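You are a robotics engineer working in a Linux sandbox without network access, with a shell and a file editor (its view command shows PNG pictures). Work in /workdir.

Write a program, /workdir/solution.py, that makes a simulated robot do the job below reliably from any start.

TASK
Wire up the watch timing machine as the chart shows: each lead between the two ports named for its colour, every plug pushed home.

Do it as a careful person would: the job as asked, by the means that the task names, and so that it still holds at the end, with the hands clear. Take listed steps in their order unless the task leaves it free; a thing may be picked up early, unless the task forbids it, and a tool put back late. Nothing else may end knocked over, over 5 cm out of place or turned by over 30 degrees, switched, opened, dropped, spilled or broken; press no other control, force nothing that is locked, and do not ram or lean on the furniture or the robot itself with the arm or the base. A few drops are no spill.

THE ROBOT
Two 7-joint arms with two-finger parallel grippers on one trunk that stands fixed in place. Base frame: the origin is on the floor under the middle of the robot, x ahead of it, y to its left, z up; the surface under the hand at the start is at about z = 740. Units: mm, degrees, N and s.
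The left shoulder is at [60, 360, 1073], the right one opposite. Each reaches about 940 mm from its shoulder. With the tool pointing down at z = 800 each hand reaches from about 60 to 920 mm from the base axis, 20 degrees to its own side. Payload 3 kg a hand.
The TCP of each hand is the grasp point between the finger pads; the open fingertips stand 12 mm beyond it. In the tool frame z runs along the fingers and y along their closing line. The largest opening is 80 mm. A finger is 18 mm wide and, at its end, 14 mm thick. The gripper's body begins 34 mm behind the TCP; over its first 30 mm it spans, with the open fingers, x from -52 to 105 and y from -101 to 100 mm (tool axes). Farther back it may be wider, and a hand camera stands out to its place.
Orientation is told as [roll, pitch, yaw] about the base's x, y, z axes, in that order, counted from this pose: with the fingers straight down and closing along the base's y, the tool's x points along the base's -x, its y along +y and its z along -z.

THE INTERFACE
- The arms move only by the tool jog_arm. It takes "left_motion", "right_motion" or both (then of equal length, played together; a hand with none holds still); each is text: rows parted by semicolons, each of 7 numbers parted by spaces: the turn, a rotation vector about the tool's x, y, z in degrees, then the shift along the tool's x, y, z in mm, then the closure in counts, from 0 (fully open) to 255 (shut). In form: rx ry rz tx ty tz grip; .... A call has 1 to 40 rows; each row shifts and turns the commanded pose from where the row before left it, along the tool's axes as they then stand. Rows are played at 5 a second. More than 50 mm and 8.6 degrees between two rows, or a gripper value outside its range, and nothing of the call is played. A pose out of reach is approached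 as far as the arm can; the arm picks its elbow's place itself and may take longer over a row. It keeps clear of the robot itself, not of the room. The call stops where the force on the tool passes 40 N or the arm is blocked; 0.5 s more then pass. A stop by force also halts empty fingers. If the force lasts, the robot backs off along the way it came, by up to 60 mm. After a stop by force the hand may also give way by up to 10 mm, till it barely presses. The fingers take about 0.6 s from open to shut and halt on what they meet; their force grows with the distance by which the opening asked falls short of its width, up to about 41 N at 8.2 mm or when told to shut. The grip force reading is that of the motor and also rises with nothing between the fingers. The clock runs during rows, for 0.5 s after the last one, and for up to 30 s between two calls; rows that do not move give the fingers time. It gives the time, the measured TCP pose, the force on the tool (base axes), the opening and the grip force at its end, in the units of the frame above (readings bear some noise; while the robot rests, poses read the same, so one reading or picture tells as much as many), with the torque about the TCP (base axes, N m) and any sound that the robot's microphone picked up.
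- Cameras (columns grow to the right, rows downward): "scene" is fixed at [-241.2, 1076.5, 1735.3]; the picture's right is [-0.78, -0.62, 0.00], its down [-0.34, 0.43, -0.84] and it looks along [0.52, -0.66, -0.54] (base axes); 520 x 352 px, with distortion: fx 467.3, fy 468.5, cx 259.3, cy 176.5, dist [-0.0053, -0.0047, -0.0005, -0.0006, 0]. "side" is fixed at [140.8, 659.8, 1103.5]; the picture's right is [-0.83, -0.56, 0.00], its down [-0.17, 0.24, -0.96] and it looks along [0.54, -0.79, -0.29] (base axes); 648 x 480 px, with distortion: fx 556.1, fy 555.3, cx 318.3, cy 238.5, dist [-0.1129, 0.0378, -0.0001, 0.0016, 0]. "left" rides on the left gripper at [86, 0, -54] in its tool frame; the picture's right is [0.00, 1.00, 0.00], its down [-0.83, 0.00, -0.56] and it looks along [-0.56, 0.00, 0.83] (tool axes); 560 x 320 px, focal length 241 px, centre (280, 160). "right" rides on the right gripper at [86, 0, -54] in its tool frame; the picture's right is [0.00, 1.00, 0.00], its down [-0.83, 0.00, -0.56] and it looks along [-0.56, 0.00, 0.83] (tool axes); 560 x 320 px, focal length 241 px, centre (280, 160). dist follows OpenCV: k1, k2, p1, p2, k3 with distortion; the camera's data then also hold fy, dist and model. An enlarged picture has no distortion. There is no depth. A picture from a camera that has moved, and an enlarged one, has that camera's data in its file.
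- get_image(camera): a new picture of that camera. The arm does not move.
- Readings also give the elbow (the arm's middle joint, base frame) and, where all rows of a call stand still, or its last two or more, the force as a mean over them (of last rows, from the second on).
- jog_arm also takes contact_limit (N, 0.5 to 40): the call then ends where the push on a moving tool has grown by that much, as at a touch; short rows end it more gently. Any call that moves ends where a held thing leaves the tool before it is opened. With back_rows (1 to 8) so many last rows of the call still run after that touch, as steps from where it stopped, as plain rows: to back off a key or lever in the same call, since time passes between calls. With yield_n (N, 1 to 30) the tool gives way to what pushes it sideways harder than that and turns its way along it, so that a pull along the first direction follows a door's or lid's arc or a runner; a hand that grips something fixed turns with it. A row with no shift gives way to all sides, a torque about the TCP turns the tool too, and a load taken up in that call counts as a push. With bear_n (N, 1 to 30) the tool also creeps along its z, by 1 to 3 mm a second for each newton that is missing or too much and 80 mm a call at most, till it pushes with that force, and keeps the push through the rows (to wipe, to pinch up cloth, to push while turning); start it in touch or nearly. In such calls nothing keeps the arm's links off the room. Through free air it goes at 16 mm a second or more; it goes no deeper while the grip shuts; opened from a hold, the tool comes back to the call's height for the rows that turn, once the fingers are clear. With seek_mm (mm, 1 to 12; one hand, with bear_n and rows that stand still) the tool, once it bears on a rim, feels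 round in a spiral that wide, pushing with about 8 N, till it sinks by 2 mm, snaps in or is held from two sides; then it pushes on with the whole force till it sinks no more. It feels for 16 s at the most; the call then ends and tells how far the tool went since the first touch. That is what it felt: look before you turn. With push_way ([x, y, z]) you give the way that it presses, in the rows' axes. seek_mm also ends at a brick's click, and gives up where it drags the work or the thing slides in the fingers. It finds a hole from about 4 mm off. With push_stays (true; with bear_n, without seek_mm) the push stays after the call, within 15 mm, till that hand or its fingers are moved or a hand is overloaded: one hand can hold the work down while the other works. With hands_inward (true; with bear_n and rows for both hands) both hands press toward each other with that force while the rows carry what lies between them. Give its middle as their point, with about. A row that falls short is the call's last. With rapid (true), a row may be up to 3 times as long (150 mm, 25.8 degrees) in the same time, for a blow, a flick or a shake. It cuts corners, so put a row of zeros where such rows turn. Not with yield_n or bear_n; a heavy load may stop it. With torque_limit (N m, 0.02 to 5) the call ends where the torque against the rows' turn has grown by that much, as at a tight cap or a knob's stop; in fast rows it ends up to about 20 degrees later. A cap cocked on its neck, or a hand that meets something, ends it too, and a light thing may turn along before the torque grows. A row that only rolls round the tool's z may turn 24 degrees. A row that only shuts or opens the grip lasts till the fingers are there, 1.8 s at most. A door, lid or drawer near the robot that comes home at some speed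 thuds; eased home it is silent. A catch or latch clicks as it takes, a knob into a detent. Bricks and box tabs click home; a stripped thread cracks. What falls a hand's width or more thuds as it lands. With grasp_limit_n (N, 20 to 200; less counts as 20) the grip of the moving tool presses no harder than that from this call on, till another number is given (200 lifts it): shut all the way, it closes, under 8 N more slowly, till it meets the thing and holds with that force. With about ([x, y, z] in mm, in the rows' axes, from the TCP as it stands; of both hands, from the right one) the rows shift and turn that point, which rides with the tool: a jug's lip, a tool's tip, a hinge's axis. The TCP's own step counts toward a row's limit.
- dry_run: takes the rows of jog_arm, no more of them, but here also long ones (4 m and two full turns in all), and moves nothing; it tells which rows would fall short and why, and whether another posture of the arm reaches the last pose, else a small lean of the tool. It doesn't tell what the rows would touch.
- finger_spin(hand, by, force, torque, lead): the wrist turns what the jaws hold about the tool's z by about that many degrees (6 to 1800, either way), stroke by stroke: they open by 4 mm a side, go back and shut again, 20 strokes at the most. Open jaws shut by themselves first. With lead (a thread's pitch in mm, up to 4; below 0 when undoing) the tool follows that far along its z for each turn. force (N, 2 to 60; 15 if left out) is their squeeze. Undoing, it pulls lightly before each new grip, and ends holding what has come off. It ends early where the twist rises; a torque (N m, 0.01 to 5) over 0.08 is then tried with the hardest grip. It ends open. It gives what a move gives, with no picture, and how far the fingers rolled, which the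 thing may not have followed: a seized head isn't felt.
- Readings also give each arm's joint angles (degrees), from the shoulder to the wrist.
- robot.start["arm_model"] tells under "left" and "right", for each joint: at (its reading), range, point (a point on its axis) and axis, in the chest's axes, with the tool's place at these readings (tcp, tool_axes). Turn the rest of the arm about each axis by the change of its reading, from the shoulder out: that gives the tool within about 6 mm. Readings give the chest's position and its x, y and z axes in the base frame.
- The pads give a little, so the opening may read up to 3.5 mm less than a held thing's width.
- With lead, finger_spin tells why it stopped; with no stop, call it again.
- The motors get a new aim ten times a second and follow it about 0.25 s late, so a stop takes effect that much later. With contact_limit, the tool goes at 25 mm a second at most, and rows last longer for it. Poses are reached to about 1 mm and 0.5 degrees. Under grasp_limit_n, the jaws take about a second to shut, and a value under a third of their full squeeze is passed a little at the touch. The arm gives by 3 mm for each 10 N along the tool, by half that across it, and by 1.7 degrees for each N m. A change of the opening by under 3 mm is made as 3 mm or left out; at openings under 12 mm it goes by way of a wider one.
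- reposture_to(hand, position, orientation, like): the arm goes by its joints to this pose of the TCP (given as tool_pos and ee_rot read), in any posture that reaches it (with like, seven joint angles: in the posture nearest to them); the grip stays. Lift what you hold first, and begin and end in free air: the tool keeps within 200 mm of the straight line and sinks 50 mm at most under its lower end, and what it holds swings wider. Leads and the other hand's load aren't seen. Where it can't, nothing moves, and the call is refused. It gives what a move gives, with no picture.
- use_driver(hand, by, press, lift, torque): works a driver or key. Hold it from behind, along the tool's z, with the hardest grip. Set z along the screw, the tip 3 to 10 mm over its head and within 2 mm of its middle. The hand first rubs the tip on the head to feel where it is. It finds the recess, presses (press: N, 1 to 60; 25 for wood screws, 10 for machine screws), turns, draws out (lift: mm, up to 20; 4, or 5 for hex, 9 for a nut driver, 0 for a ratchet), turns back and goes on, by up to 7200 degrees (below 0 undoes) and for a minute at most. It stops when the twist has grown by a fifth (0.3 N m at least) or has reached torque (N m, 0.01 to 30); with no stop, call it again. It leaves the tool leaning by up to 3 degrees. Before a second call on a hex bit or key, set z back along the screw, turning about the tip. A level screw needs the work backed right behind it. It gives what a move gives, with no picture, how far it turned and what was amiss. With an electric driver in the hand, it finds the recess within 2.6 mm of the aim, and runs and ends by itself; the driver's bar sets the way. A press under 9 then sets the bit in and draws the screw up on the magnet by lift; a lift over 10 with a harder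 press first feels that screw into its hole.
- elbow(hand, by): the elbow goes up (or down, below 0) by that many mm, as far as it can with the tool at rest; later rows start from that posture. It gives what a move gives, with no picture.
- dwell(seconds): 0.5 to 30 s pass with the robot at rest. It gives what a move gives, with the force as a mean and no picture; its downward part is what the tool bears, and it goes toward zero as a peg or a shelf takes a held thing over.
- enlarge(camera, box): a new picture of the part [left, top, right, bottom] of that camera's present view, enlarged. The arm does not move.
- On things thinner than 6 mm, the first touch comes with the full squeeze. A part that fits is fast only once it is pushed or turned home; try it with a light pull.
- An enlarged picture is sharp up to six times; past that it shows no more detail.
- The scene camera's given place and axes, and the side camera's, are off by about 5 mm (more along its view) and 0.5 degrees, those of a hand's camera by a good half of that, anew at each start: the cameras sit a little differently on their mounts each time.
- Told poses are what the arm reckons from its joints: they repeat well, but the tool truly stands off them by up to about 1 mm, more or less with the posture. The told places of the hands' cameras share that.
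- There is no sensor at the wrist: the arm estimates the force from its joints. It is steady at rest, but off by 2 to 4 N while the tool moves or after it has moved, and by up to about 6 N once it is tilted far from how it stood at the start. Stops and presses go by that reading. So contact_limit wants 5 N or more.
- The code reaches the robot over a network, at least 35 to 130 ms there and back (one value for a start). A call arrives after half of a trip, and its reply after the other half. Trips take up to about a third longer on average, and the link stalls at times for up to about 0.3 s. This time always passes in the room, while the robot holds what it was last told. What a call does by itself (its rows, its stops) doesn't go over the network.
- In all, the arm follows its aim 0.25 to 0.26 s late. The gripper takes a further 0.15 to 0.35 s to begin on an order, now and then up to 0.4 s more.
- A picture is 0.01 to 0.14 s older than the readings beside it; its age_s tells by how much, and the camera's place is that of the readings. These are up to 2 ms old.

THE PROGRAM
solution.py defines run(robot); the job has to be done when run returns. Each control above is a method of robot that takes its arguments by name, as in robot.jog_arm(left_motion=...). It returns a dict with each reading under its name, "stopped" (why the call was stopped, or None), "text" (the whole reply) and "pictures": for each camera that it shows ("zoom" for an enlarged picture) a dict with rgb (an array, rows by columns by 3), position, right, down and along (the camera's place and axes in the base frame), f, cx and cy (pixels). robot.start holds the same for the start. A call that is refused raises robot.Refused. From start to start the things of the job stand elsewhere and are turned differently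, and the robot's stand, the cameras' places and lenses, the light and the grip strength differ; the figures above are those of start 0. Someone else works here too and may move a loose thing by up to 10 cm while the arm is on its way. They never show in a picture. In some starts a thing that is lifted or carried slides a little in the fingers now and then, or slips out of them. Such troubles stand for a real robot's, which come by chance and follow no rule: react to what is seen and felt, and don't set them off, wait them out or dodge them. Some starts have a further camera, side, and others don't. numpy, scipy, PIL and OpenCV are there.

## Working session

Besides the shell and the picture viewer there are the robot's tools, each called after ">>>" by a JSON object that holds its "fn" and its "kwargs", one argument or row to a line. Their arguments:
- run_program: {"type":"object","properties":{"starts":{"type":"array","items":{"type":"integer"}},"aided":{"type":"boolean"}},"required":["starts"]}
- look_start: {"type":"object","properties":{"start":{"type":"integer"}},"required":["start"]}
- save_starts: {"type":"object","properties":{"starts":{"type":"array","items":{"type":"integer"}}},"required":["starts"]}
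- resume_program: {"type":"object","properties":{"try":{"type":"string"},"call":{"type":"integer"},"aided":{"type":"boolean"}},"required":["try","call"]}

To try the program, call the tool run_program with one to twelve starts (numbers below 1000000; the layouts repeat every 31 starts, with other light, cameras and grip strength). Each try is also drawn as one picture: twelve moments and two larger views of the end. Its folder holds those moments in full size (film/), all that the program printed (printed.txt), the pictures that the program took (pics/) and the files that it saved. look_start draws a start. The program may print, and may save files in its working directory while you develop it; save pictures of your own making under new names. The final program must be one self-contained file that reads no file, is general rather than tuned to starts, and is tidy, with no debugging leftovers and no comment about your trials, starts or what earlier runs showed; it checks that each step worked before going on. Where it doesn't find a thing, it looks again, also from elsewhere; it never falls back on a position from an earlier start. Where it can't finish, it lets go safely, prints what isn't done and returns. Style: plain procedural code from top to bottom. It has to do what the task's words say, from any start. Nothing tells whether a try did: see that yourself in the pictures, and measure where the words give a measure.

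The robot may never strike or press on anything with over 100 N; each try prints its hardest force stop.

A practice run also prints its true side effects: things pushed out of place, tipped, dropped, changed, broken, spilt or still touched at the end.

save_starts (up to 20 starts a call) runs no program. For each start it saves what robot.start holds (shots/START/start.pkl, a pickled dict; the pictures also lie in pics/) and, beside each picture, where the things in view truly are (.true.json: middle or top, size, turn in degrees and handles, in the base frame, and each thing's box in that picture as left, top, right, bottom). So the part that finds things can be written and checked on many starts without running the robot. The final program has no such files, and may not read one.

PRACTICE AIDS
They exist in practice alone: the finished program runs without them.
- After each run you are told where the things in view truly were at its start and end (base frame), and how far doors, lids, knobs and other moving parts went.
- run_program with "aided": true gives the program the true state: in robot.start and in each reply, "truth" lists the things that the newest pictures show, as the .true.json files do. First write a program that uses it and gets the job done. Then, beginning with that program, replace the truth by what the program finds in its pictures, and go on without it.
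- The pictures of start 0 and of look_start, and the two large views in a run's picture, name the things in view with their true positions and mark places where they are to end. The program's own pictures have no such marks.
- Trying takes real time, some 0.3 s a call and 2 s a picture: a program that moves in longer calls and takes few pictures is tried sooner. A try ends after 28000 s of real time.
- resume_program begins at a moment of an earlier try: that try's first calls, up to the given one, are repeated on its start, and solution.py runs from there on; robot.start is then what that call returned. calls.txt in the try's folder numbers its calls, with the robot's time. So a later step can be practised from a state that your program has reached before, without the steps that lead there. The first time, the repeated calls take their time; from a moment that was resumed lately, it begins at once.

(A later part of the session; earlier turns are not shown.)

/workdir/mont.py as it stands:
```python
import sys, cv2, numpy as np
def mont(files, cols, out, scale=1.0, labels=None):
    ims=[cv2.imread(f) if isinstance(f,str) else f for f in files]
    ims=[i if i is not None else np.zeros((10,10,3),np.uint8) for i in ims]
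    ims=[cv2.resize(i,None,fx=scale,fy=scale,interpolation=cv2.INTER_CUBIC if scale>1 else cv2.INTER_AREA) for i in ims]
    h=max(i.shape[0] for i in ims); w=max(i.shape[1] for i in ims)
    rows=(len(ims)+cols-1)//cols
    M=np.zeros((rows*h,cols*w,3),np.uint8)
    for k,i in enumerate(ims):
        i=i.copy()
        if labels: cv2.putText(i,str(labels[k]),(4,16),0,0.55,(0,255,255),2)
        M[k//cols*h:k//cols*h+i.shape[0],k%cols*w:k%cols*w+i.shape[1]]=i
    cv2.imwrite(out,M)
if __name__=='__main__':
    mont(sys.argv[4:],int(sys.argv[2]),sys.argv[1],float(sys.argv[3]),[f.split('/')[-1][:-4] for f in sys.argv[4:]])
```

View /workdir/tmp/a.png

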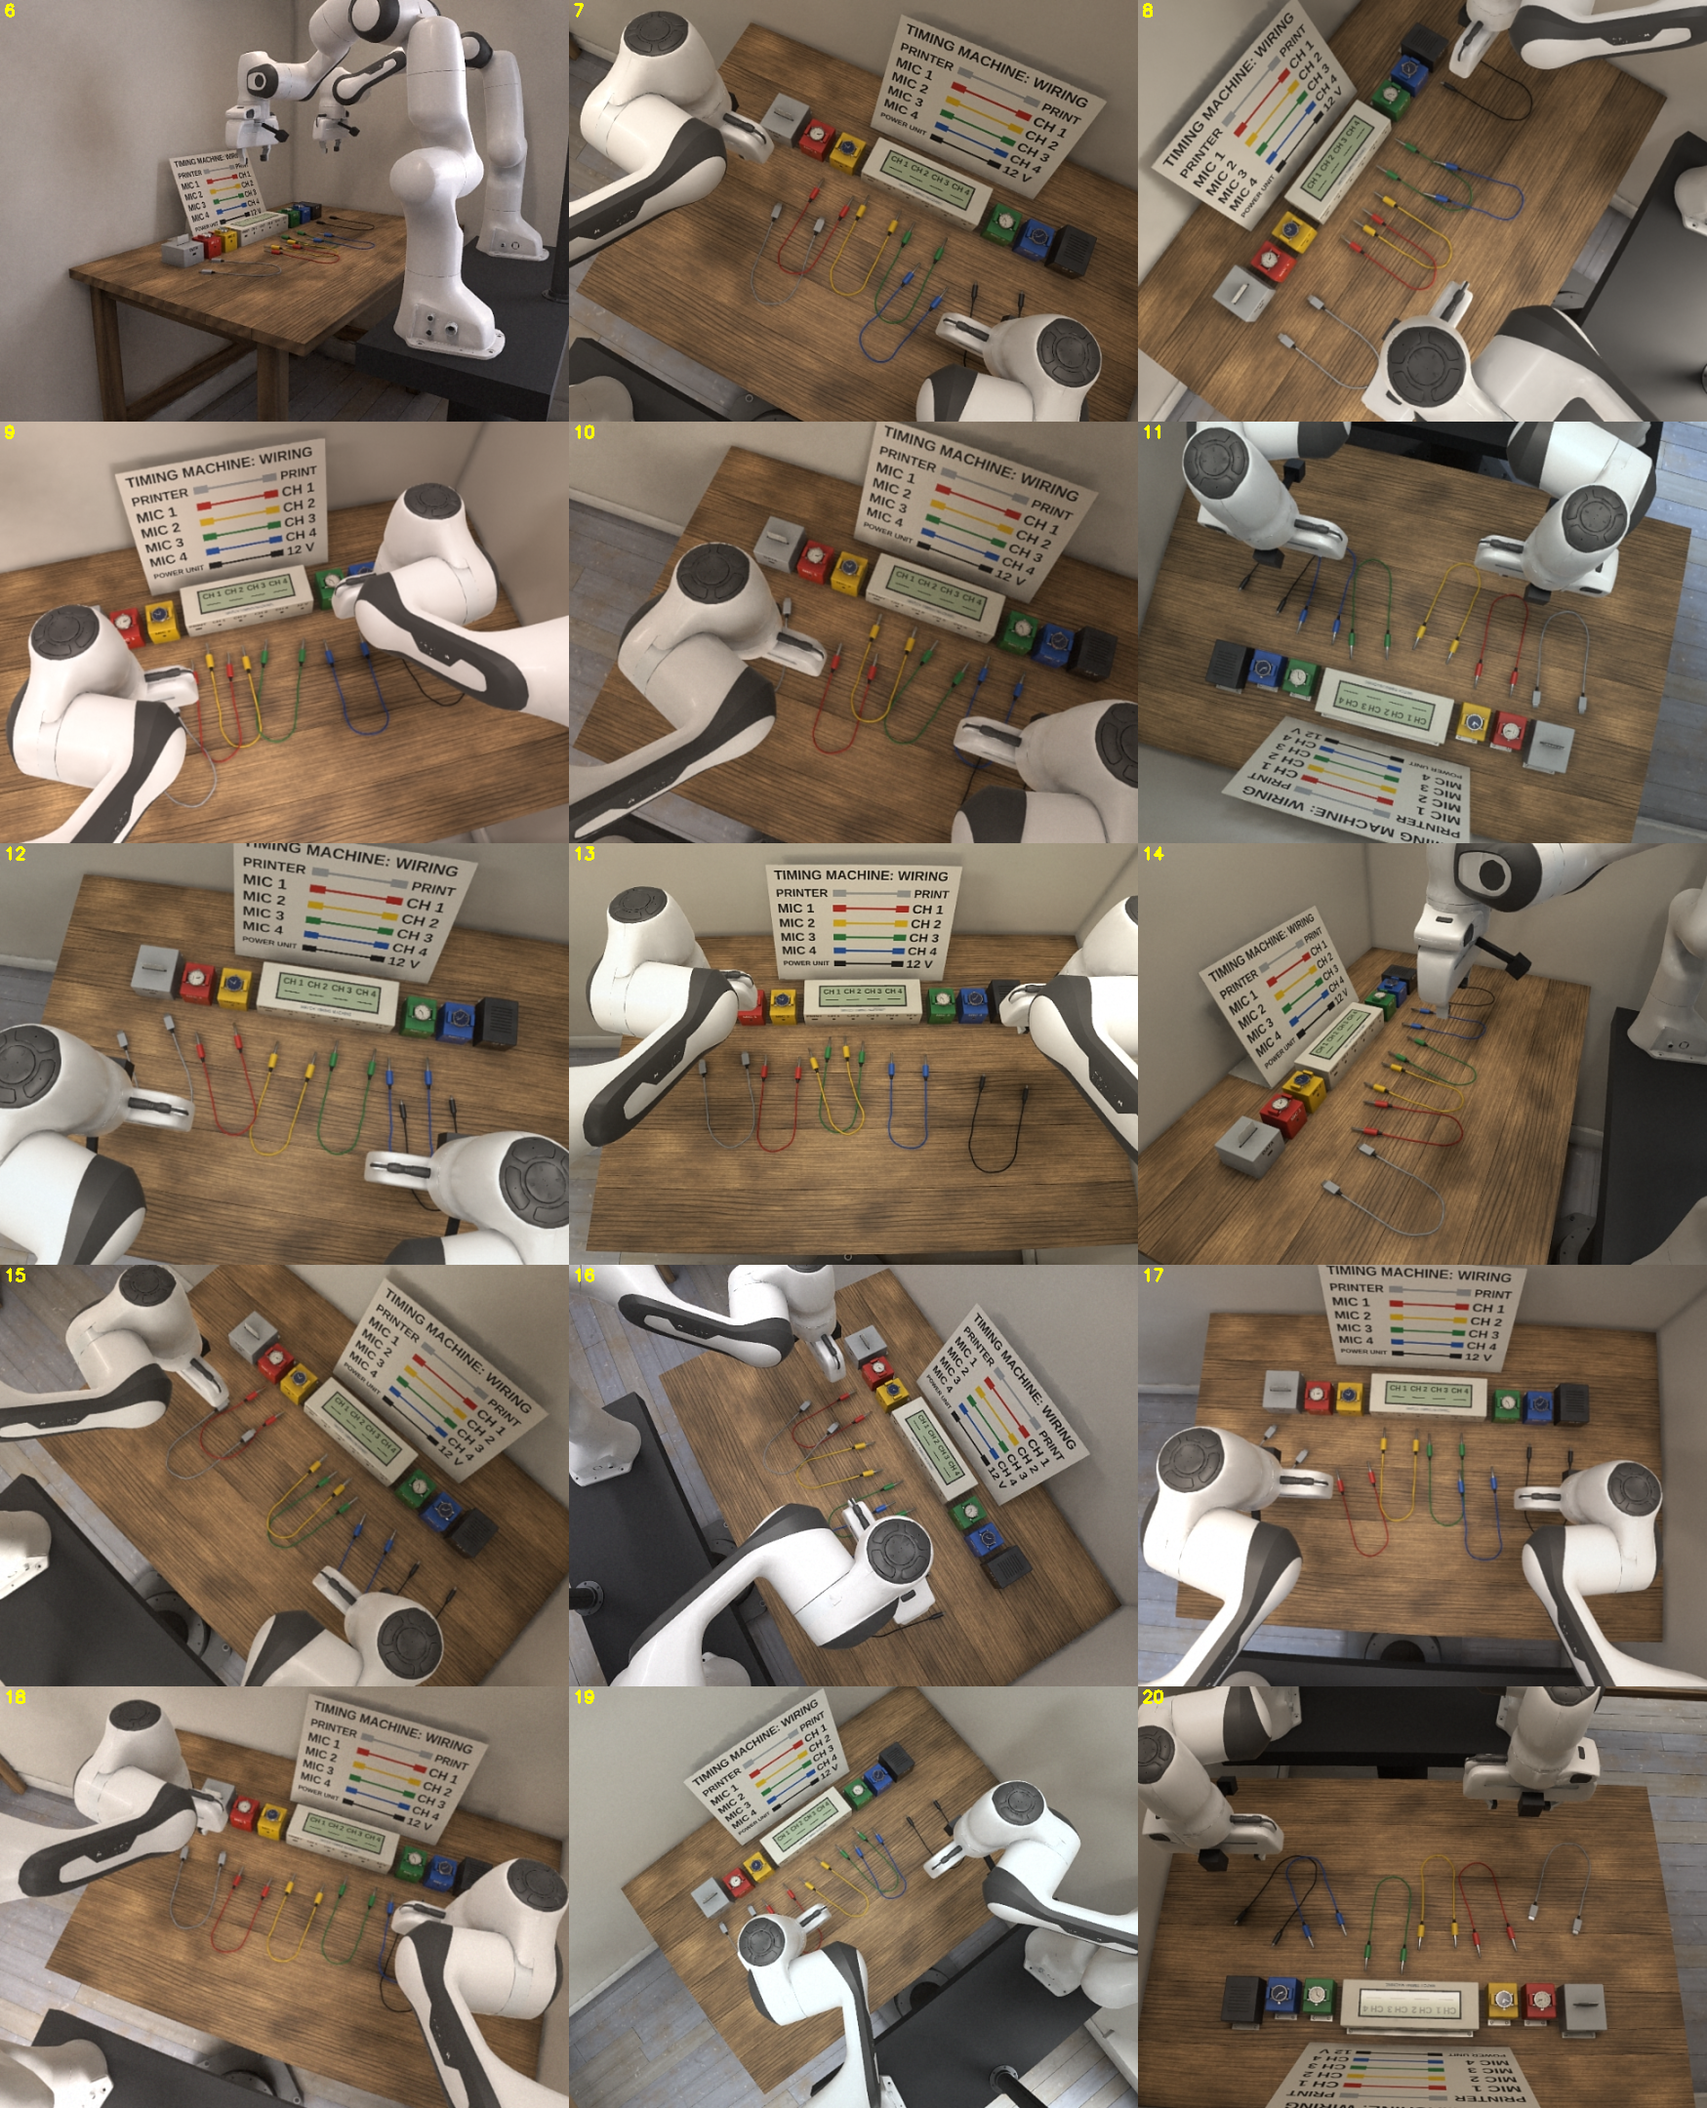

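```bash
cd /workdir; cat > solution.py <<'E'
import numpy as np, cv2, pickle, time
from scipy.spatial.transform import Rotation as Rot
R0=np.diag([-1.,1,-1])
def rot(roll=0,pitch=0,yaw=0): return Rot.from_euler('xyz',[roll,pitch,yaw],degrees=True).as_matrix()@R0
def run(robot):
    S={'r':robot.start}
    grip={'left':0,'right':0}
    def pose(h): 
        r=S['r']; return np.array(r[h+'_tool_pos']),rot(*r[h+'_ee_rot'])
    def go(h,p1,R1,step=40,**kw):
        p0,Ra=pose(h); p1=np.array(p1,float)
        rv=Rot.from_matrix(Ra.T@R1).as_rotvec()
        n=int(max(1,np.ceil(np.linalg.norm(p1-p0)/step),np.ceil(np.degrees(np.linalg.norm(rv))/7)))
        rows=[];R=Ra
        for i in range(n):
            t=R.T@(p1-p0)/n
            rows.append(' '.join('%.3f'%v for v in [*np.degrees(rv/n),*t])+' %d'%grip[h])
            R=R@Rot.from_rotvec(rv/n).as_matrix()
        t0=time.time()
        r=robot.jog_arm(**{h+'_motion':';'.join(rows)},**kw); S['r']=r
        p,Rm=pose(h)
        print(h,'err',np.round(p-p1,1),np.round(np.degrees(Rot.from_matrix(Rm@R1.T).as_rotvec()),2),r['stopped'],list(r['pictures']),'t',r['t'],'real %.1f'%(time.time()-t0), r[h+'_contact_force'])
        return r
    def zoom(h,box):
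        t0=time.time()
        r=robot.enlarge(camera=h,box=box); z=r['pictures']['zoom']
        print('zoom',box,z['rgb'].shape,{k:v for k,v in z.items() if k!='rgb'},'real %.1f'%(time.time()-t0))
        return r
    print(robot.start.get('truth'))
    r=go('left',[640,200,850],rot(0,-15,0))
    print(r['text']); print(r.keys())
    r=zoom('left',[140,100,420,260]); print(r['text'])
    r=robot.get_image(camera='left'); print(r['text'])
    r=go('left',[700,250,830],rot(0,-35,0))
    zoom('left',[140,100,420,260])
    zoom('left',[233,133,327,187])
    r=go('left',[700,130,830],rot(0,-35,0))
    zoom('left',[140,100,420,260])
    r=go('left',[700,0,830],rot(0,-35,0))
    zoom('left',[140,100,420,260])
    r=go('left',[740,260,830],rot(0,0,0))
    zoom('left',[140,60,420,220])
    r=go('left',[600,300,950],rot(0,0,0))
    r=go('right',[700,-120,830],rot(0,-35,0))
    zoom('right',[140,100,420,260])
    r=go('right',[700,-330,830],rot(0,-35,0))
    zoom('right',[140,100,420,260])
    r=go('right',[700,-460,830],rot(0,0,0))
    zoom('right',[140,60,420,220])
    r=robot.dry_run(right_motion='0 0 0 0 600 0 0'); print(r['text'])
E
```

```text
(no output)
```

>>> {"fn": "run_program", "kwargs": {
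  "starts": [0],
  "aided": true
}}

```text
start 0: the program ran to its end; ended at 21 s after 20 calls; force stops 0; side effects: none; picture: runs/003_start0/film.png
truly, at the start (base frame, mm): grey lead middle [590.0, 261.0, 742.0]; grey plug middle [710.0, 315.0, 745.0], turned -89.0 degrees; grey plug middle [711.0, 211.0, 745.0], turned -89.0 degrees; red lead middle [502.0, 88.0, 742.0]; red plug middle [628.0, 111.0, 747.0], turned -98.0 degrees; red plug middle [616.0, 32.0, 747.0], turned -98.0 degrees; yellow lead middle [589.0, -23.0, 742.0]; yellow plug middle [714.0, 3.0, 747.0], turned -97.0 degrees; yellow plug middle [704.0, -77.0, 747.0], turned -97.0 degrees; green lead middle [555.0, -139.0, 743.0]; green plug middle [684.0, -124.0, 747.0], turned -96.0 degrees; green plug middle [663.0, -199.0, 747.0], turned -104.0 degrees; blue lead middle [547.0, -208.0, 742.0]; blue plug middle [668.0, -164.0, 747.0], turned -87.0 degrees; blue plug middle [668.0, -245.0, 747.0], turned -89.0 degrees; black lead middle [571.0, -528.0, 742.0]
truly, at the end (base frame, mm): grey lead middle [590.0, 261.0, 742.0]; grey plug middle [710.0, 315.0, 745.0], turned -89.0 degrees; grey plug middle [711.0, 211.0, 745.0], turned -89.0 degrees; red lead middle [502.0, 88.0, 742.0]; red plug middle [628.0, 111.0, 747.0], turned -98.0 degrees; red plug middle [616.0, 32.0, 747.0], turned -98.0 degrees; yellow lead middle [589.0, -23.0, 742.0]; yellow plug middle [714.0, 3.0, 747.0], turned -97.0 degrees; yellow plug middle [704.0, -77.0, 747.0], turned -97.0 degrees; green lead middle [555.0, -139.0, 743.0]; green plug middle [684.0, -124.0, 747.0], turned -96.0 degrees; green plug middle [663.0, -199.0, 747.0], turned -104.0 degrees; blue lead middle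 [547.0, -208.0, 742.0]; blue plug middle [668.0, -164.0, 747.0], turned -87.0 degrees; blue plug middle [668.0, -245.0, 747.0], turned -89.0 degrees; black lead middle [571.0, -528.0, 742.0]
3   0.06] None [] t 6.3 real 1.1 [0.1, 0.5, -1.5]
zoom [140, 100, 420, 260] (320, 560, 3) {'position': array([598.8, 132.6, 825. ]), 'right': array([-0.0027,  1.    ,  0.0021]), 'down': array([ 3.506e-01, -9.000e-04,  9.365e-01]), 'along': array([ 0.9365,  0.0033, -0.3506]), 'f': 482.9, 'cx': 280.0, 'cy': 120.0, 'age_s': 0.033} real 0.4
left err [-0.1 -0.1  0.2] [0.16 0.1  0.31] None [] t 7.9 real 0.7 [0.8, 0.7, 0.9]
zoom [140, 100, 420, 260] (320, 560, 3) {'position': array([598. ,   1.3, 825.4]), 'right': array([-0.0058,  1.    ,  0.0019]), 'down': array([3.563e-01, 3.000e-04, 9.344e-01]), 'along': array([ 0.9344,  0.006 , -0.3563]), 'f': 482.9, 'cx': 280.0, 'cy': 120.0, 'age_s': 0.053} real 0.4
left err [ 1.2 -1.9 -1. ] [-0.2  0.1 -0.5] None [] t 10.9 real 1.3 [-0.5, -0.5, 1.2]
zoom [140, 60, 420, 220] (320, 560, 3) {'position': array([654.9, 260.2, 883.5]), 'right': array([ 0.007,  1.   , -0.003]), 'down': array([ 0.8282, -0.0041,  0.5603]), 'along': array([ 0.5603, -0.0064, -0.8282]), 'f': 482.9, 'cx': 280.0, 'cy': 200.0, 'age_s': 0.044} real 0.3
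left err [ 0.9 -0.3  0. ] [-0.2  0.2  0. ] None [] t 13.4 real 1.2 [0.4, -0.6, 0.1]
right err [-0.7 -0.4  0. ] [-0.16  0.1  -0.11] None [] t 16.0 real 1.4 [-1.6, 0.5, -0.2]
zoom [140, 100, 420, 260] (320, 560, 3) {'position': array([ 597.1, -119.6,  825.2]), 'right': array([-0.002 ,  1.    , -0.0033]), 'down': array([0.356 , 0.0038, 0.9345]), 'along': array([ 9.345e-01,  8.000e-04, -3.560e-01]), 'f': 482.9, 'cx': 280.0, 'cy': 120.0, 'age_s': 0.056} real 0.3
right err [ 0.7  1.  -0.6] [-0.16 -0.1   0.09] None [] t 18.0 real 0.9 [-1.2, 2.5, 0.0]
zoom [140, 100, 420, 260] (320, 560, 3) {'position': array([ 599.2, -330.5,  825.5]), 'right': array([-0.0018,  1.    , -0.0027]), 'down': array([0.3539, 0.0032, 0.9352]), 'along': array([ 9.352e-01,  8.000e-04, -3.540e-01]), 'f': 482.9, 'cx': 280.0, 'cy': 120.0, 'age_s': 0.027} real 0.3
right err [ 0.4 -0.5 -0.1] [ 0.4  0.1 -0.1] None [] t 20.3 real 1.0 [0.0, -0.2, -1.5]
zoom [140, 60, 420, 220] (320, 560, 3) {'position': array([ 614.4, -461. ,  885.5]), 'right': array([0.0014, 1.    , 0.0067]), 'down': array([ 0.8289, -0.005 ,  0.5594]), 'along': array([ 0.5594,  0.0048, -0.8289]), 'f': 482.9, 'cx': 280.0, 'cy': 200.0, 'age_s': 0.037} real 0.4
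right hand would fall short: row 1 (row 1: the arm is stretched; short by 7.0 mm and 0.0 degrees; no clear posture reaches the last pose from here; it does with the tool turned by [21.0, -21.0, 0.0] degrees about the base axes)
```

```bash
cd /workdir; d=runs/003_start0; ls $d $d/pics $d/film; cut -c1-330 $d/printed.txt | head -48; cat $d/calls.txt | cut -c1-150 | head -5; python3 mont.py tmp/a.png 3 1 $d/pics/*zoom.png $(ls $d/pics/*left.png | tail -1)
```

```text
runs/003_start0:
calls.txt
film
film.png
pics
printed.txt
solution.py

runs/003_start0/film:
00_0s.png
01_0s.png
02_6s.png
03_6s.png
04_6s.png
05_13s.png
06_13s.png
07_20s.png
08_20s.png
09_20s.png
10_21s.png
11_21s.png

runs/003_start0/pics:
000_left.json
000_left.png
000_right.json
000_right.png
000_scene.json
000_scene.png
000_side.json
000_side.png
002_zoom.json
002_zoom.png
003_left.json
003_left.png
005_zoom.json
005_zoom.png
006_zoom.json
006_zoom.png
009_zoom.json
009_zoom.png
011_zoom.json
011_zoom.png
013_zoom.json
013_zoom.png
017_zoom.json
017_zoom.png
019_zoom.json
019_zoom.png
022_zoom.json
022_zoom.png
[{'name': 'grey lead', 'centre': [590.0, 261.0, 742.0], 'corners': [[690.0, 210.0, 745.0], [689.0, 314.0, 745.0], [520.0, 290.0, 742.0], [527.0, 226.0, 742.0]], 'top_z': 745.0}, {'name': 'grey plug', 'centre': [710.0, 315.0, 745.0], 'size': [17.0, 10.0, 47.0], 'yaw': -89.0, 'tilt': 90, 'foot_top_z': [740.0, 750.0]}, {'name': 'gr
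left err [-0.6  0.5  0.5] [-0.1   0.2  -0.13] None [] t 2.2 real 1.0 [-0.2, 0.6, 0.6]
t: 2.2
left_tool_pos: [639.4, 200.5, 850.5]
left_ee_rot: [-0.1, -14.8, -0.1]
left_contact_force: [-0.2, 0.6, 0.6]
left_torque: [-0.09, -0.04, -0.19]
left_finger_gap: 79.9
left_gripper_force: 0.1
left_joint angles: [16.0, 24.7, -1.1, 126.2, -12.2, 15.1, 26.2]
left_elbow: [258.8, 304.9, 1326.0]
right_tool_pos: [504.0, -364.1, 1022.0]
right_ee_rot: [0.0, 0.0, 0.0]
right_contact_force: [1.3, 0.3, 0.3]
right_torque: [-0.11, 0.15, -0.06]
right_finger_gap: 79.9
right_gripper_force: 0.1
right_joint angles: [-1.7, -14.3, 1.1, 142.1, 0.3, 52.2, -0.8]
right_elbow: [62.2, -357.9, 1399.9]
left joints allow a turn about the tool's z of: [270.0, -140.0]
chest position: [0.1, 0.0, 1073.0]
chest axes: [[1.0, -0.0001, 0.0], [0.0001, 1.0, 0.0], [0.0, 0.0, 1.0]]
dict_keys(['stopped', 'text', 't', 'left_tool_pos', 'left_ee_rot', 'left_contact_force', 'left_torque', 'left_finger_gap', 'left_gripper_force', 'left_joint angles', 'left_elbow', 'right_tool_pos', 'right_ee_rot', 'right_contact_force', 'right_torque', 'right_finger_gap', 'right_gripper_force', 'right_joint angles', 'right_elbow
zoom [140, 100, 420, 260] (320, 560, 3) {'position': array([542. , 202.4, 880.9]), 'right': array([ 0.0015,  1.    , -0.0019]), 'down': array([6.561e-01, 4.000e-04, 7.547e-01]), 'along': array([ 0.7547, -0.0023, -0.6561]), 'f': 482.9, 'cx': 280.0, 'cy': 120.0, 'age_s': 0.042} real 0.5
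2.00 times; it has an f, cx and cy of its own
taken
left err [0.4 0.3 0. ] [ 0.  -0.2  0. ] None [] t 3.8 real 0.7 [0.5, 1.7, 0.5]
zoom [140, 100, 420, 260] (320, 560, 3) {'position': array([598.5, 252. , 824.7]), 'right': array([-0.0019,  1.    ,  0.0013]), 'down': array([ 3.510e-01, -6.000e-04,  9.364e-01]), 'along': array([ 0.9364,  0.0022, -0.351 ]), 'f': 482.9, 'cx': 280.0, 'cy': 120.0, 'age_s': 0.039} real 0.3
zoom [233, 133, 327, 187] (320, 560, 3) {'position': array([598.5, 251.4, 824.8]), 'right': array([-0.0015,  1.    ,  0.0018]), 'down': array([ 0.3508, -0.0012,  0.9364]), 'along': array([ 0.9364,  0.0021, -0.3508]), 'f': 1430.7, 'cx': 280.0, 'cy': 160.0, 'age_s': 0.035} real 0.3
left err [0.7 0.5 0. ] [ 0.08 -0.3   0.06] None [] t 6.3 real 1.1 [0.1, 0.5, -1.5]
zoom [140, 100, 420, 260] (320, 560, 3) {'position': array([598.8, 132.6, 825. ]), 'right': array([-0.0027,  1.    ,  0.0021]), 'down': array([ 3.506e-01, -9.000e-04,  9.365e-01]), 'along': array([ 0.9365,  0.0033, -0.3506]), 'f': 482.9, 'cx': 280.0, 'cy': 120.0, 'age_s': 0.033} real 0.4
left err [-0.1 -0.1  0.2] [0.16 0.1  0.31] None [] t 7.9 real 0.7 [0.8, 0.7, 0.9]
zoom [140, 100, 420, 260] (320, 560, 3) {'position': array([598. ,   1.3, 825.4]), 'right': array([-0.0058,  1.    ,  0.0019]), 'down': array([3.563e-01, 3.000e-04, 9.344e-01]), 'along': array([ 0.9344,  0.006 , -0.3563]), 'f': 482.9, 'cx': 280.0, 'cy': 120.0, 'age_s': 0.053} real 0.4
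left err [ 1.2 -1.9 -1. ] [-0.2  0.1 -0.5] None [] t 10.9 real 1.3 [-0.5, -0.5, 1.2]
zoom [140, 60, 420, 220] (320, 560, 3) {'position': array([654.9, 260.2, 883.5]), 'right': array([ 0.007,  1.   , -0.003]), 'down': array([ 0.8282, -0.0041,  0.5603]), 'along': array([ 0.5603, -0.0064, -0.8282]), 'f': 482.9, 'cx': 280.0, 'cy': 200.0, 'age_s': 0.044} real 0.3
left err [ 0.9 -0.3  0. ] [-0.2  0.2  0. ] None [] t 13.4 real 1.2 [0.4, -0.6, 0.1]
right err [-0.7 -0.4  0. ] [-0.16  0.1  -0.11] None [] t 16.0 real 1.4 [-1.6, 0.5, -0.2]
zoom [140, 100, 420, 260] (320, 560, 3) {'position': array([ 597.1, -119.6,  825.2]), 'right': array([-0.002 ,  1.    , -0.0033]), 'down': array([0.356 , 0.0038, 0.9345]), 'along': array([ 9.345e-01,  8.000e-04, -3.560e-01]), 'f': 482.9, 'cx': 280.0, 'cy': 120.0, 'age_s': 0.056} real 0.3
right err [ 0.7  1.  -0.6] [-0.16 -0.1   0.09] None [] t 18.0 real 0.9 [-1.2, 2.5, 0.0]
zoom [140, 100, 420, 260] (320, 560, 3) {'position': array([ 599.2, -330.5,  825.5]), 'right': array([-0.0018,  1.    , -0.0027]), 'down': array([0.3539, 0.0032, 0.9352]), 'along': array([ 9.352e-01,  8.000e-04, -3.540e-01]), 'f': 482.9, 'cx': 280.0, 'cy': 120.0, 'age_s': 0.027} real 0.3
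right err [ 0.4 -0.5 -0.1] [ 0.4  0.1 -0.1] None [] t 20.3 real 1.0 [0.0, -0.2, -1.5]
zoom [140, 60, 420, 220] (320, 560, 3) {'position': array([ 614.4, -461. ,  885.5]), 'right': array([0.0014, 1.    , 0.0067]), 'down': array([ 0.8289, -0.005 ,  0.5594]), 'along': array([ 0.5594,  0.0048, -0.8289]), 'f': 482.9, 'cx': 280.0, 'cy': 200.0, 'age_s': 0.037} real 0.4
right hand would fall short: row 1 (row 1: the arm is stretched; short by 7.0 mm and 0.0 degrees; no clear posture reaches the last pose from here; it does with the tool turned by [21.0, -21.0, 0.0] degrees about the base axes)
1 2.2 s jog_arm
2 2.3 s enlarge
3 2.5 s get_image
4 3.8 s jog_arm
5 3.9 s enlarge
```

View /workdir/tmp/a.png

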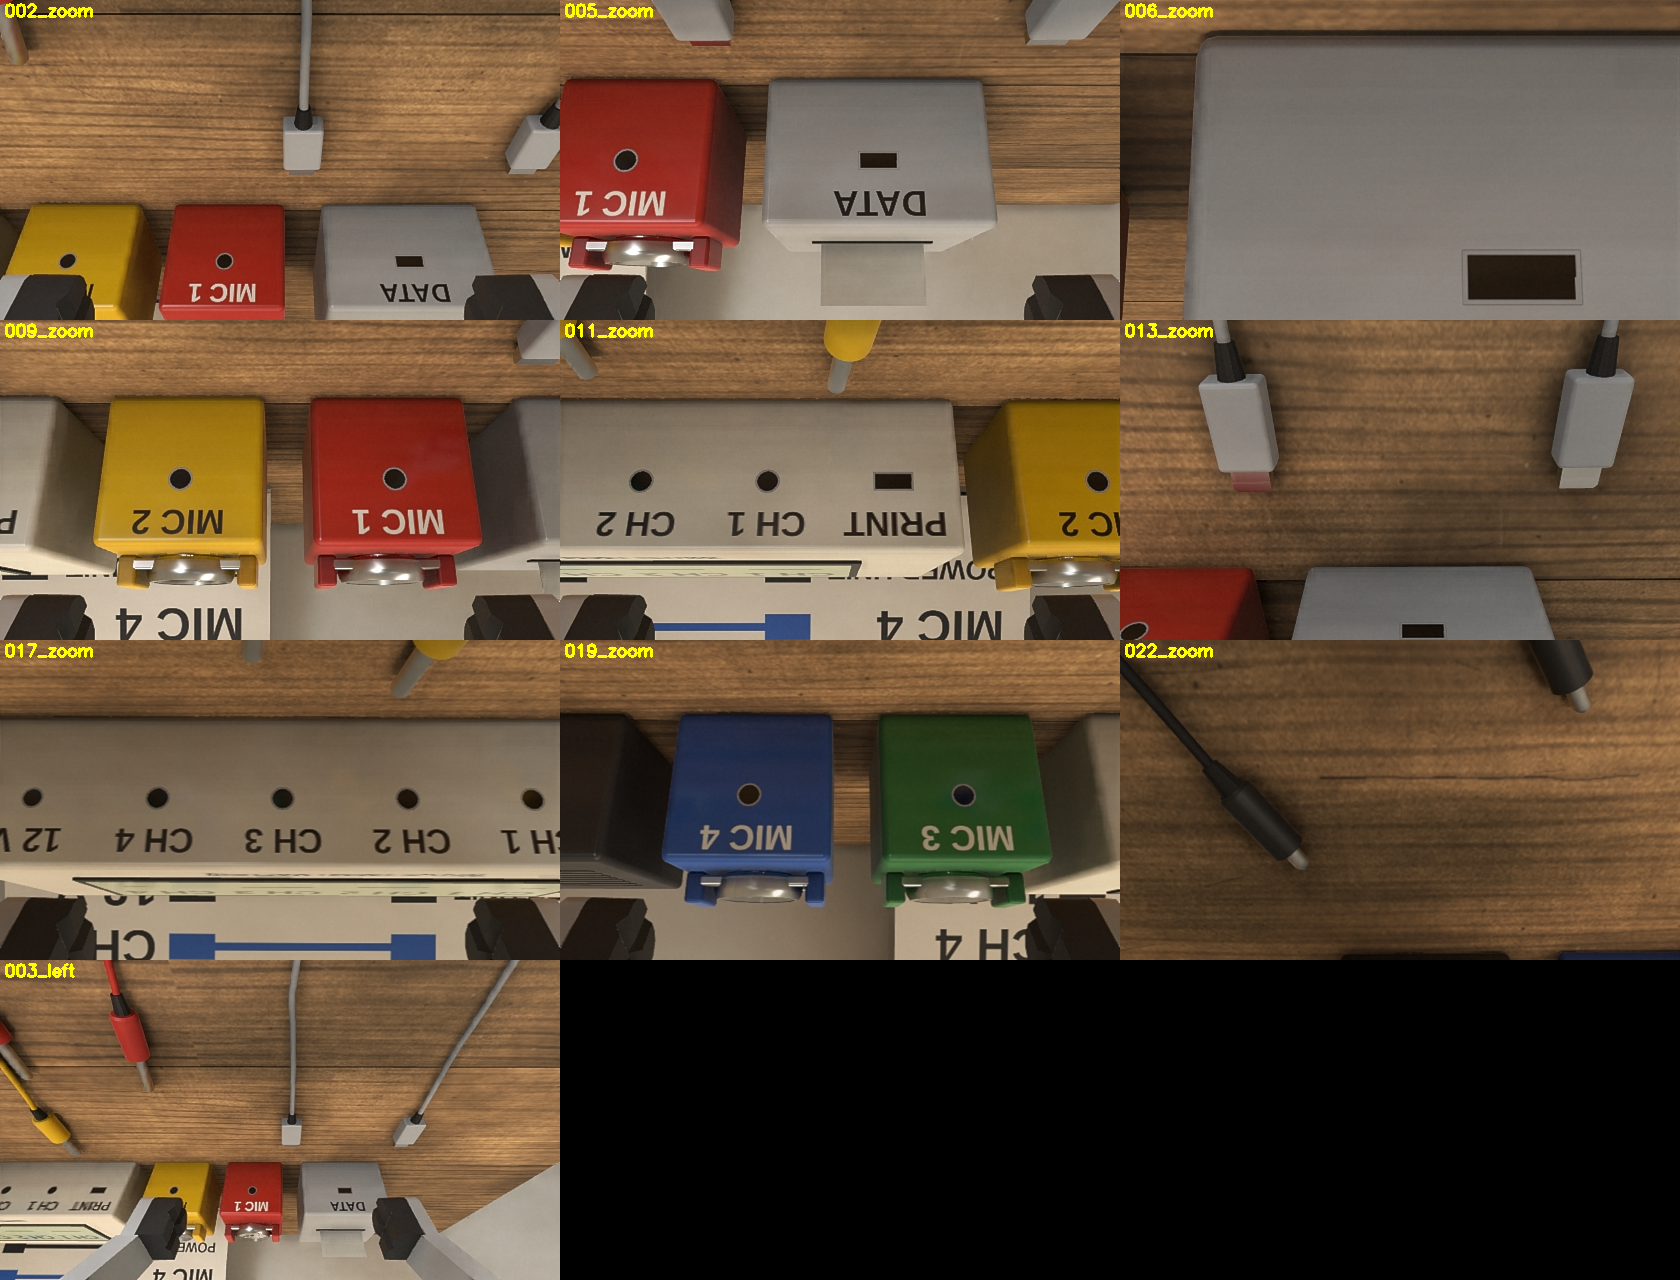

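```bash
cd /workdir; cat > geo.py <<'E'
import json, numpy as np, cv2
def load(f):
    c=json.load(open(f+'.json'))
    for k in ('position','right','down','along'): c[k]=np.array(c[k],float)
    c['rgb']=cv2.imread(f+'.png')[...,::-1].copy()
    return c
def ray(c,u,v):
    d=c['along']+c['right']*(u-c['cx'])/c['f']+c['down']*(v-c['cy'])/c['f']; return d/np.linalg.norm(d)
def onz(c,u,v,z):
    d=ray(c,u,v); return c['position']+d*(z-c['position'][2])/d[2]
def onx(c,u,v,x):
    d=ray(c,u,v); return c['position']+d*(x-c['position'][0])/d[0]
def tri(obs):
    A=np.zeros((3,3));b=np.zeros(3)
    for c,u,v in obs:
        d=ray(c,u,v);M=np.eye(3)-np.outer(d,d);A+=M;b+=M@c['position']
    return np.linalg.solve(A,b)
def proj(c,P):
    q=np.asarray(P)-c['position']; z=q@c['along']
    return np.stack([c['cx']+c['f']*(q@c['right'])/z,c['cy']+c['f']*(q@c['down'])/z],-1)
E
python3 - <<'E'
from geo import *
np.set_printoptions(precision=1,suppress=True)
d='runs/003_start0/pics/'
z={k:load(d+'%03d_zoom'%k) for k in (2,5,6,9,11,13,17,19,22)}
m1=tri([(z[2],224,261),(z[5],65,160),(z[9],394,159)]);print('mic1',m1)
print('data',tri([(z[2],409,261),(z[5],318,160)]))
print('mic2',tri([(z[2],67,261),(z[9],180,159)]))
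X=m1[0]
for n,k,u,v in [('data',5,318,160),('mic1',9,394,159),('mic2',9,180,159),('print',11,333,161),('ch1',11,207,161),('ch2',11,81,161),
  ('pr bl',5,209,80),('pr br',5,422,80),('pr tl',5,202,220),('pr tr',5,436,220),('m1 bl',9,311,79),('m1 br',9,463,79),('m1 tl',9,303,225),('m1 tr',9,481,225),('m2 bl',9,110,79),('m2 br',9,263,79),('mach br',11,391,81),('mach tr',11,403,226),
  ('usb hole',6,348,255),('usb hole',6,455,300),('rim',6,342,250),('rim',6,461,305)]:
    print(n,onx(z[k],u,v,X))
X2=onz(z[17],280,77,740)[0]; print(X2, onz(z[9],394,79,740))
for n,k,u,v in [('ch1',17,532,159),('ch2',17,407,159),('ch3',17,282,158),('ch4',17,157,157),('12v',17,32,157),('mic3',19,403,155),('mic4',19,189,154)]:
    print(n,onx(z[k],u,v,X2))
for n,k,u,v,h in [('usb rear',13,82,57,750),('',13,147,57,750),('usb front',13,97,152,750),('',13,157,152,750),('shell',13,114,169,747),('',13,151,169,747),('relief',13,106,22,745),
 ('dc tip',22,184,226,745.5),('dc front',22,171,212,745.5),('dc rear',22,112,148,745.5),('relief',22,90,125,745.5)]:
    print(n,onz(z[k],u,v,h))
E
```

```text
mic1 [767.6 174.4 776.9]
data [769.7 266.2 776.1]
mic2 [767.2  96.9 777.1]
data [767.6 266.2 776.8]
mic1 [767.6 174.5 776.9]
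mic2 [767.6  96.9 776.8]
print [767.6  21.7 776.7]
ch1 [767.6 -24.2 776.7]
ch2 [767.6 -69.9 776.7]
pr bl [767.6 225.  744.8]
pr br [767.6 307.3 744.8]
pr tl [767.6 225.3 798.3]
pr tr [767.6 306.5 798.4]
m1 bl [767.6 145.2 744.9]
m1 br [767.6 203.9 745. ]
m1 tl [767.6 141.1 800.5]
m1 tr [767.6 202.6 800.6]
m2 bl [767.6  67.7 744.9]
m2 br [767.6 126.7 744.9]
mach br [767.6  45.5 744.5]
mach tr [767.6  45.1 800.1]
usb hole [767.6 260.1 773.9]
usb hole [767.6 273.1 779.7]
rim [767.6 259.4 773.3]
rim [767.6 273.8 780.3]
772.2281691913895 [778.1 180.  740. ]
ch1 [772.2 -24.4 773.8]
ch2 [772.2 -71.6 774. ]
ch3 [ 772.2 -118.6  773.8]
ch4 [ 772.2 -165.8  773.6]
12v [ 772.2 -212.8  773.8]
mic3 [ 772.2 -284.4  773.8]
mic4 [ 772.2 -364.3  773.7]
usb rear [696.9 204.4 750. ]
 [697.  222.5 750. ]
usb front [726.8 202.  750. ]
 [726.9 220.8 750. ]
shell [734.7 204.9 747. ]
 [734.8 217.  747. ]
relief [688.7 211.3 745. ]
dc tip [ 720.  -495.   745.5]
dc front [ 713.8 -498.9  745.5]
dc rear [ 688.2 -514.8  745.5]
relief [ 680.  -520.1  745.5]
```

```bash
cd /workdir; cat > xlib.py <<'E'
import numpy as np, cv2, pickle, time
from scipy.spatial.transform import Rotation as Rot
np.set_printoptions(precision=2,suppress=True,linewidth=160)
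R0=np.diag([-1.,1,-1])
def rot(roll=0,pitch=0,yaw=0): return Rot.from_euler('xyz',[roll,pitch,yaw],degrees=True).as_matrix()@R0
S={}
grip={'left':0,'right':0}
def init(robot): S['robot']=robot; S['r']=robot.start
def pose(h):
    r=S['r']; return np.array(r[h+'_tool_pos']),rot(*r[h+'_ee_rot'])
def show(h,tag=''):
    r=S['r']
    ex={k:v for k,v in r.items() if not k.startswith(('left','right','chest')) and k not in('text','t','pictures','truth','stopped')}
    print(tag,'t',r['t'],r[h+'_tool_pos'],r[h+'_ee_rot'],'F',r[h+'_contact_force'],'T',r[h+'_torque'],'gap',r[h+'_finger_gap'],r[h+'_gripper_force'],r['stopped'] or '',ex or '')
def rows_to(h,p1,R1,step=40,p0=None,Ra=None):
    if p0 is None: p0,Ra=pose(h)
    p1=np.array(p1,float)
    rv=Rot.from_matrix(Ra.T@R1).as_rotvec()
    n=int(max(1,np.ceil(np.linalg.norm(p1-p0)/step),np.ceil(np.degrees(np.linalg.norm(rv))/7)))
    rows=[];R=Ra
    for i in range(n):
        t=R.T@(p1-p0)/n
        rows.append(' '.join('%.3f'%v for v in [*np.degrees(rv/n),*t])+' %d'%grip[h])
        R=R@Rot.from_rotvec(rv/n).as_matrix()
    return rows
def jog(h,rows,tag='',**kw):
    S['r']=S['robot'].jog_arm(**{h+'_motion':';'.join(rows)},**kw); show(h,tag); return S['r']
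def go(h,p1,R1,step=40,tag='go',**kw): return jog(h,rows_to(h,p1,R1,step),tag+' '+str(np.round(p1,1)),**kw)
def still(h,n=1,tag='still',**kw): return jog(h,['0 0 0 0 0 0 %d'%grip[h]]*n,tag,**kw)
def shift(h,d,step=40,**kw):
    p,R=pose(h); return jog(h,rows_to(h,p+np.array(d),R,step),'shift '+str(d),**kw)
def opening(h,mm): grip[h]=int(round(255*(1-mm/80)))
def dwell(h,s): S['r']=S['robot'].dwell(seconds=s); show(h,'dwell')
def zoom(c,box): return S['robot'].enlarge(camera=c,box=box)
def plugs(name,cam='side'):
    return [t for t in S['robot'].get_image(camera=cam)['truth'] if t['name']==name]
E
cat > exp.py <<'E'
def run(robot):
    init(robot); h='left'
    go(h,[640,111,850],rot(0,34,0)); dwell(h,0.5); dwell(h,1); still(h); still(h)
    zoom(h,[187,107,373,213])
    t=[t for t in plugs('red plug') if t['centre'][1]>80][0]; print(t)
    a=t['yaw']+90; d=np.array([np.cos(np.radians(a)),np.sin(np.radians(a)),0])
    g=np.array(t['centre'])-12*d
    R=rot(0,-15,a); opening(h,32)
    tip=np.array([g[0],g[1],744.0]); p=tip-12*R[:,2]
    go(h,p+[0,0,40],R); robot.get_image(camera=h)
    go(h,p+[0,0,5],R); 
    shift(h,[0,0,-12],step=2,contact_limit=6)
    shift(h,[0,0,1.5]); robot.get_image(camera=h)
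    opening(h,0); still(h); robot.get_image(camera=h); zoom(h,[210,240,350,320])
    shift(h,[0,0,40]); robot.get_image(camera=h); zoom(h,[210,240,350,320]); print(plugs('red plug'))
    R=rot(0,-15,0)
    go(h,[700,174.4,782],R);robot.get_image(camera=h); zoom(h,[210,240,350,320]); print(plugs('red plug'))
    zoom('side',[100,250,260,370])
    go(h,[712,174.4,782],R); zoom(h,[210,240,350,320]); zoom('side',[100,250,260,370]); print(plugs('red plug'))
E
cat xlib.py exp.py > solution.py
```

```text
(no output)
```

>>> {"fn": "run_program", "kwargs": {
  "starts": [0],
  "aided": true
}}

```text
start 0: the program ran to its end; ended at 19 s after 29 calls; force stops 0; side effects: tm red lead a is still touched; picture: runs/004_start0/film.png
truly, at the start (base frame, mm): grey lead middle [590.0, 261.0, 742.0]; grey plug middle [710.0, 315.0, 745.0], turned -89.0 degrees; grey plug middle [711.0, 211.0, 745.0], turned -89.0 degrees; red lead middle [502.0, 88.0, 742.0]; red plug middle [628.0, 111.0, 747.0], turned -98.0 degrees; red plug middle [616.0, 32.0, 747.0], turned -98.0 degrees; yellow lead middle [589.0, -23.0, 742.0]; yellow plug middle [714.0, 3.0, 747.0], turned -97.0 degrees; yellow plug middle [704.0, -77.0, 747.0], turned -97.0 degrees; green lead middle [555.0, -139.0, 743.0]; green plug middle [684.0, -124.0, 747.0], turned -96.0 degrees; green plug middle [663.0, -199.0, 747.0], turned -104.0 degrees; blue lead middle [547.0, -208.0, 742.0]; blue plug middle [668.0, -164.0, 747.0], turned -87.0 degrees; blue plug middle [668.0, -245.0, 747.0], turned -89.0 degrees; black lead middle [571.0, -528.0, 742.0]
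truly, at the end (base frame, mm): grey lead middle [590.0, 261.0, 742.0]; grey plug middle [710.0, 315.0, 745.0], turned -89.0 degrees; grey plug middle [711.0, 211.0, 745.0], turned -89.0 degrees; red lead middle [568.0, 143.0, 749.0]; red plug middle [727.0, 175.0, 774.0], turned -90.0 degrees; red plug middle [616.0, 26.0, 747.0], turned -116.0 degrees; yellow lead middle [589.0, -23.0, 742.0]; yellow plug middle [714.0, 2.0, 747.0], turned -97.0 degrees; yellow plug middle [704.0, -77.0, 747.0], turned -97.0 degrees; green lead middle [555.0, -139.0, 743.0]; green plug middle [684.0, -124.0, 747.0], turned -96.0 degrees; green plug middle [663.0, -199.0, 747.0], turned -104.0 degrees; blue lead middle [547.0, -208.0, 742.0]; blue plug middle [668.0, -164.0, 747.0], turned -87.0 degrees; blue plug middle [668.0, -245.0, 747.0], turned -89.0 degrees; black lead middle [571.0, -528.0, 742.0]
2, 111.1, 850.4] [0.0, 33.9, 0.1] F [-0.3, 1.5, 0.1] T [-0.06, -0.21, -0.28] gap 79.9 0.0  
still t 6.5 [640.2, 111.1, 850.4] [0.0, 33.9, 0.1] F [-0.2, 1.4, 0.1] T [-0.06, -0.19, -0.28] gap 79.9 0.0  
{'name': 'red plug', 'centre': [628.0, 111.0, 747.0], 'size': [14.0, 14.0, 68.0], 'yaw': -98.0, 'tilt': 90, 'foot_top_z': [740.0, 754.0]}
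go [613.  113.1 795.6] t 8.9 [612.8, 113.4, 795.7] [0.1, -15.0, -8.0] F [-0.7, 0.6, -0.1] T [-0.1, -0.12, -0.14] gap 32.2 0.1  
go [613.  113.1 760.6] t 10.1 [613.3, 113.5, 760.3] [0.1, -14.8, -8.0] F [-0.1, 0.1, 0.1] T [0.04, 0.08, -0.11] gap 32.2 0.0  
shift [0, 0, -12] t 11.9 [613.2, 113.3, 754.0] [0.1, -14.8, -8.0] F [-0.1, 0.5, 0.5] T [-0.08, -0.07, -0.27] gap 32.2 0.1 stopped in row 6 (left hand): the force on the tool changed by as much as was asked; the commanded pose now lies on the row's line, as far along as the tool got {'stopped in row 6 (left hand)': "the force on the tool changed by as much as was asked; the commanded pose now lies on the row's line, as far along as the tool got"}
shift [0, 0, 1.5] t 12.8 [613.4, 113.5, 755.3] [0.1, -14.8, -8.0] F [0.0, 0.1, 0.3] T [-0.03, -0.05, -0.19] gap 32.2 0.1  
still t 14.1 [613.4, 113.5, 755.3] [0.1, -14.8, -8.0] F [0.1, 0.1, 0.2] T [-0.04, -0.04, -0.18] gap 12.5 41.0  
shift [0, 0, 40] t 15.2 [613.1, 113.4, 794.3] [0.2, -14.7, -8.0] F [-0.2, 0.2, -1.6] T [-0.01, -0.22, -0.26] gap 12.5 41.4  
[{'name': 'red plug', 'centre': [627.0, 111.0, 787.0], 'size': [14.0, 14.0, 68.0], 'yaw': -98.0, 'tilt': 90, 'foot_top_z': [780.0, 794.0]}, {'name': 'red plug', 'centre': [616.0, 32.0, 747.0], 'size': [14.0, 14.0, 68.0], 'yaw': -98.0, 'tilt': 90, 'foot_top_z': [740.0, 754.0]}]
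go [700.  174.4 782. ] t 16.9 [700.2, 173.7, 783.1] [-0.5, -15.1, -0.1] F [-0.2, 0.6, -0.5] T [-0.2, -0.15, -0.18] gap 12.5 41.0  
[{'name': 'red plug', 'centre': [715.0, 174.0, 774.0], 'size': [14.0, 14.0, 68.0], 'yaw': -90.0, 'tilt': 91, 'foot_top_z': [766.0, 783.0]}, {'name': 'red plug', 'centre': [616.0, 26.0, 747.0], 'size': [14.0, 14.0, 68.0], 'yaw': -115.0, 'tilt': 90, 'foot_top_z': [740.0, 754.0]}]
go [712.  174.4 782. ] t 18.4 [712.6, 174.6, 782.4] [0.1, -15.2, 0.2] F [0.5, 0.6, -0.4] T [-0.13, -0.03, -0.19] gap 12.5 41.4  
[{'name': 'red plug', 'centre': [727.0, 175.0, 774.0], 'size': [14.0, 14.0, 68.0], 'yaw': -90.0, 'tilt': 91, 'foot_top_z': [766.0, 782.0]}, {'name': 'red plug', 'centre': [616.0, 26.0, 747.0], 'size': [14.0, 14.0, 68.0], 'yaw': -116.0, 'tilt': 90, 'foot_top_z': [740.0, 754.0]}]
```

```bash
cd /workdir; d=runs/004_start0; head -5 $d/printed.txt; python3 mont.py tmp/a.png 3 1 $(ls $d/pics/*.png | grep -v -e 000_ -e side)
```

```text
go [640 111 850] t 2.0 [640.7, 111.1, 851.1] [0.3, 33.9, 0.3] F [0.0, 1.0, 1.2] T [-0.01, -0.18, -0.29] gap 79.9 0.1  
dwell t 3.1 [640.2, 111.1, 850.4] [0.0, 33.9, 0.1] F [-0.3, 1.5, 0.2] T [-0.07, -0.2, -0.27] gap 79.9 0.1  
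dwell t 4.8 [640.2, 111.1, 850.4] [0.0, 33.9, 0.1] F [-0.2, 1.6, 0.1] T [-0.08, -0.2, -0.26] gap 79.9 0.0  
still t 5.6 [640.2, 111.1, 850.4] [0.0, 33.9, 0.1] F [-0.3, 1.5, 0.1] T [-0.06, -0.21, -0.28] gap 79.9 0.0  
still t 6.5 [640.2, 111.1, 850.4] [0.0, 33.9, 0.1] F [-0.2, 1.4, 0.1] T [-0.06, -0.19, -0.28] gap 79.9 0.0  
```

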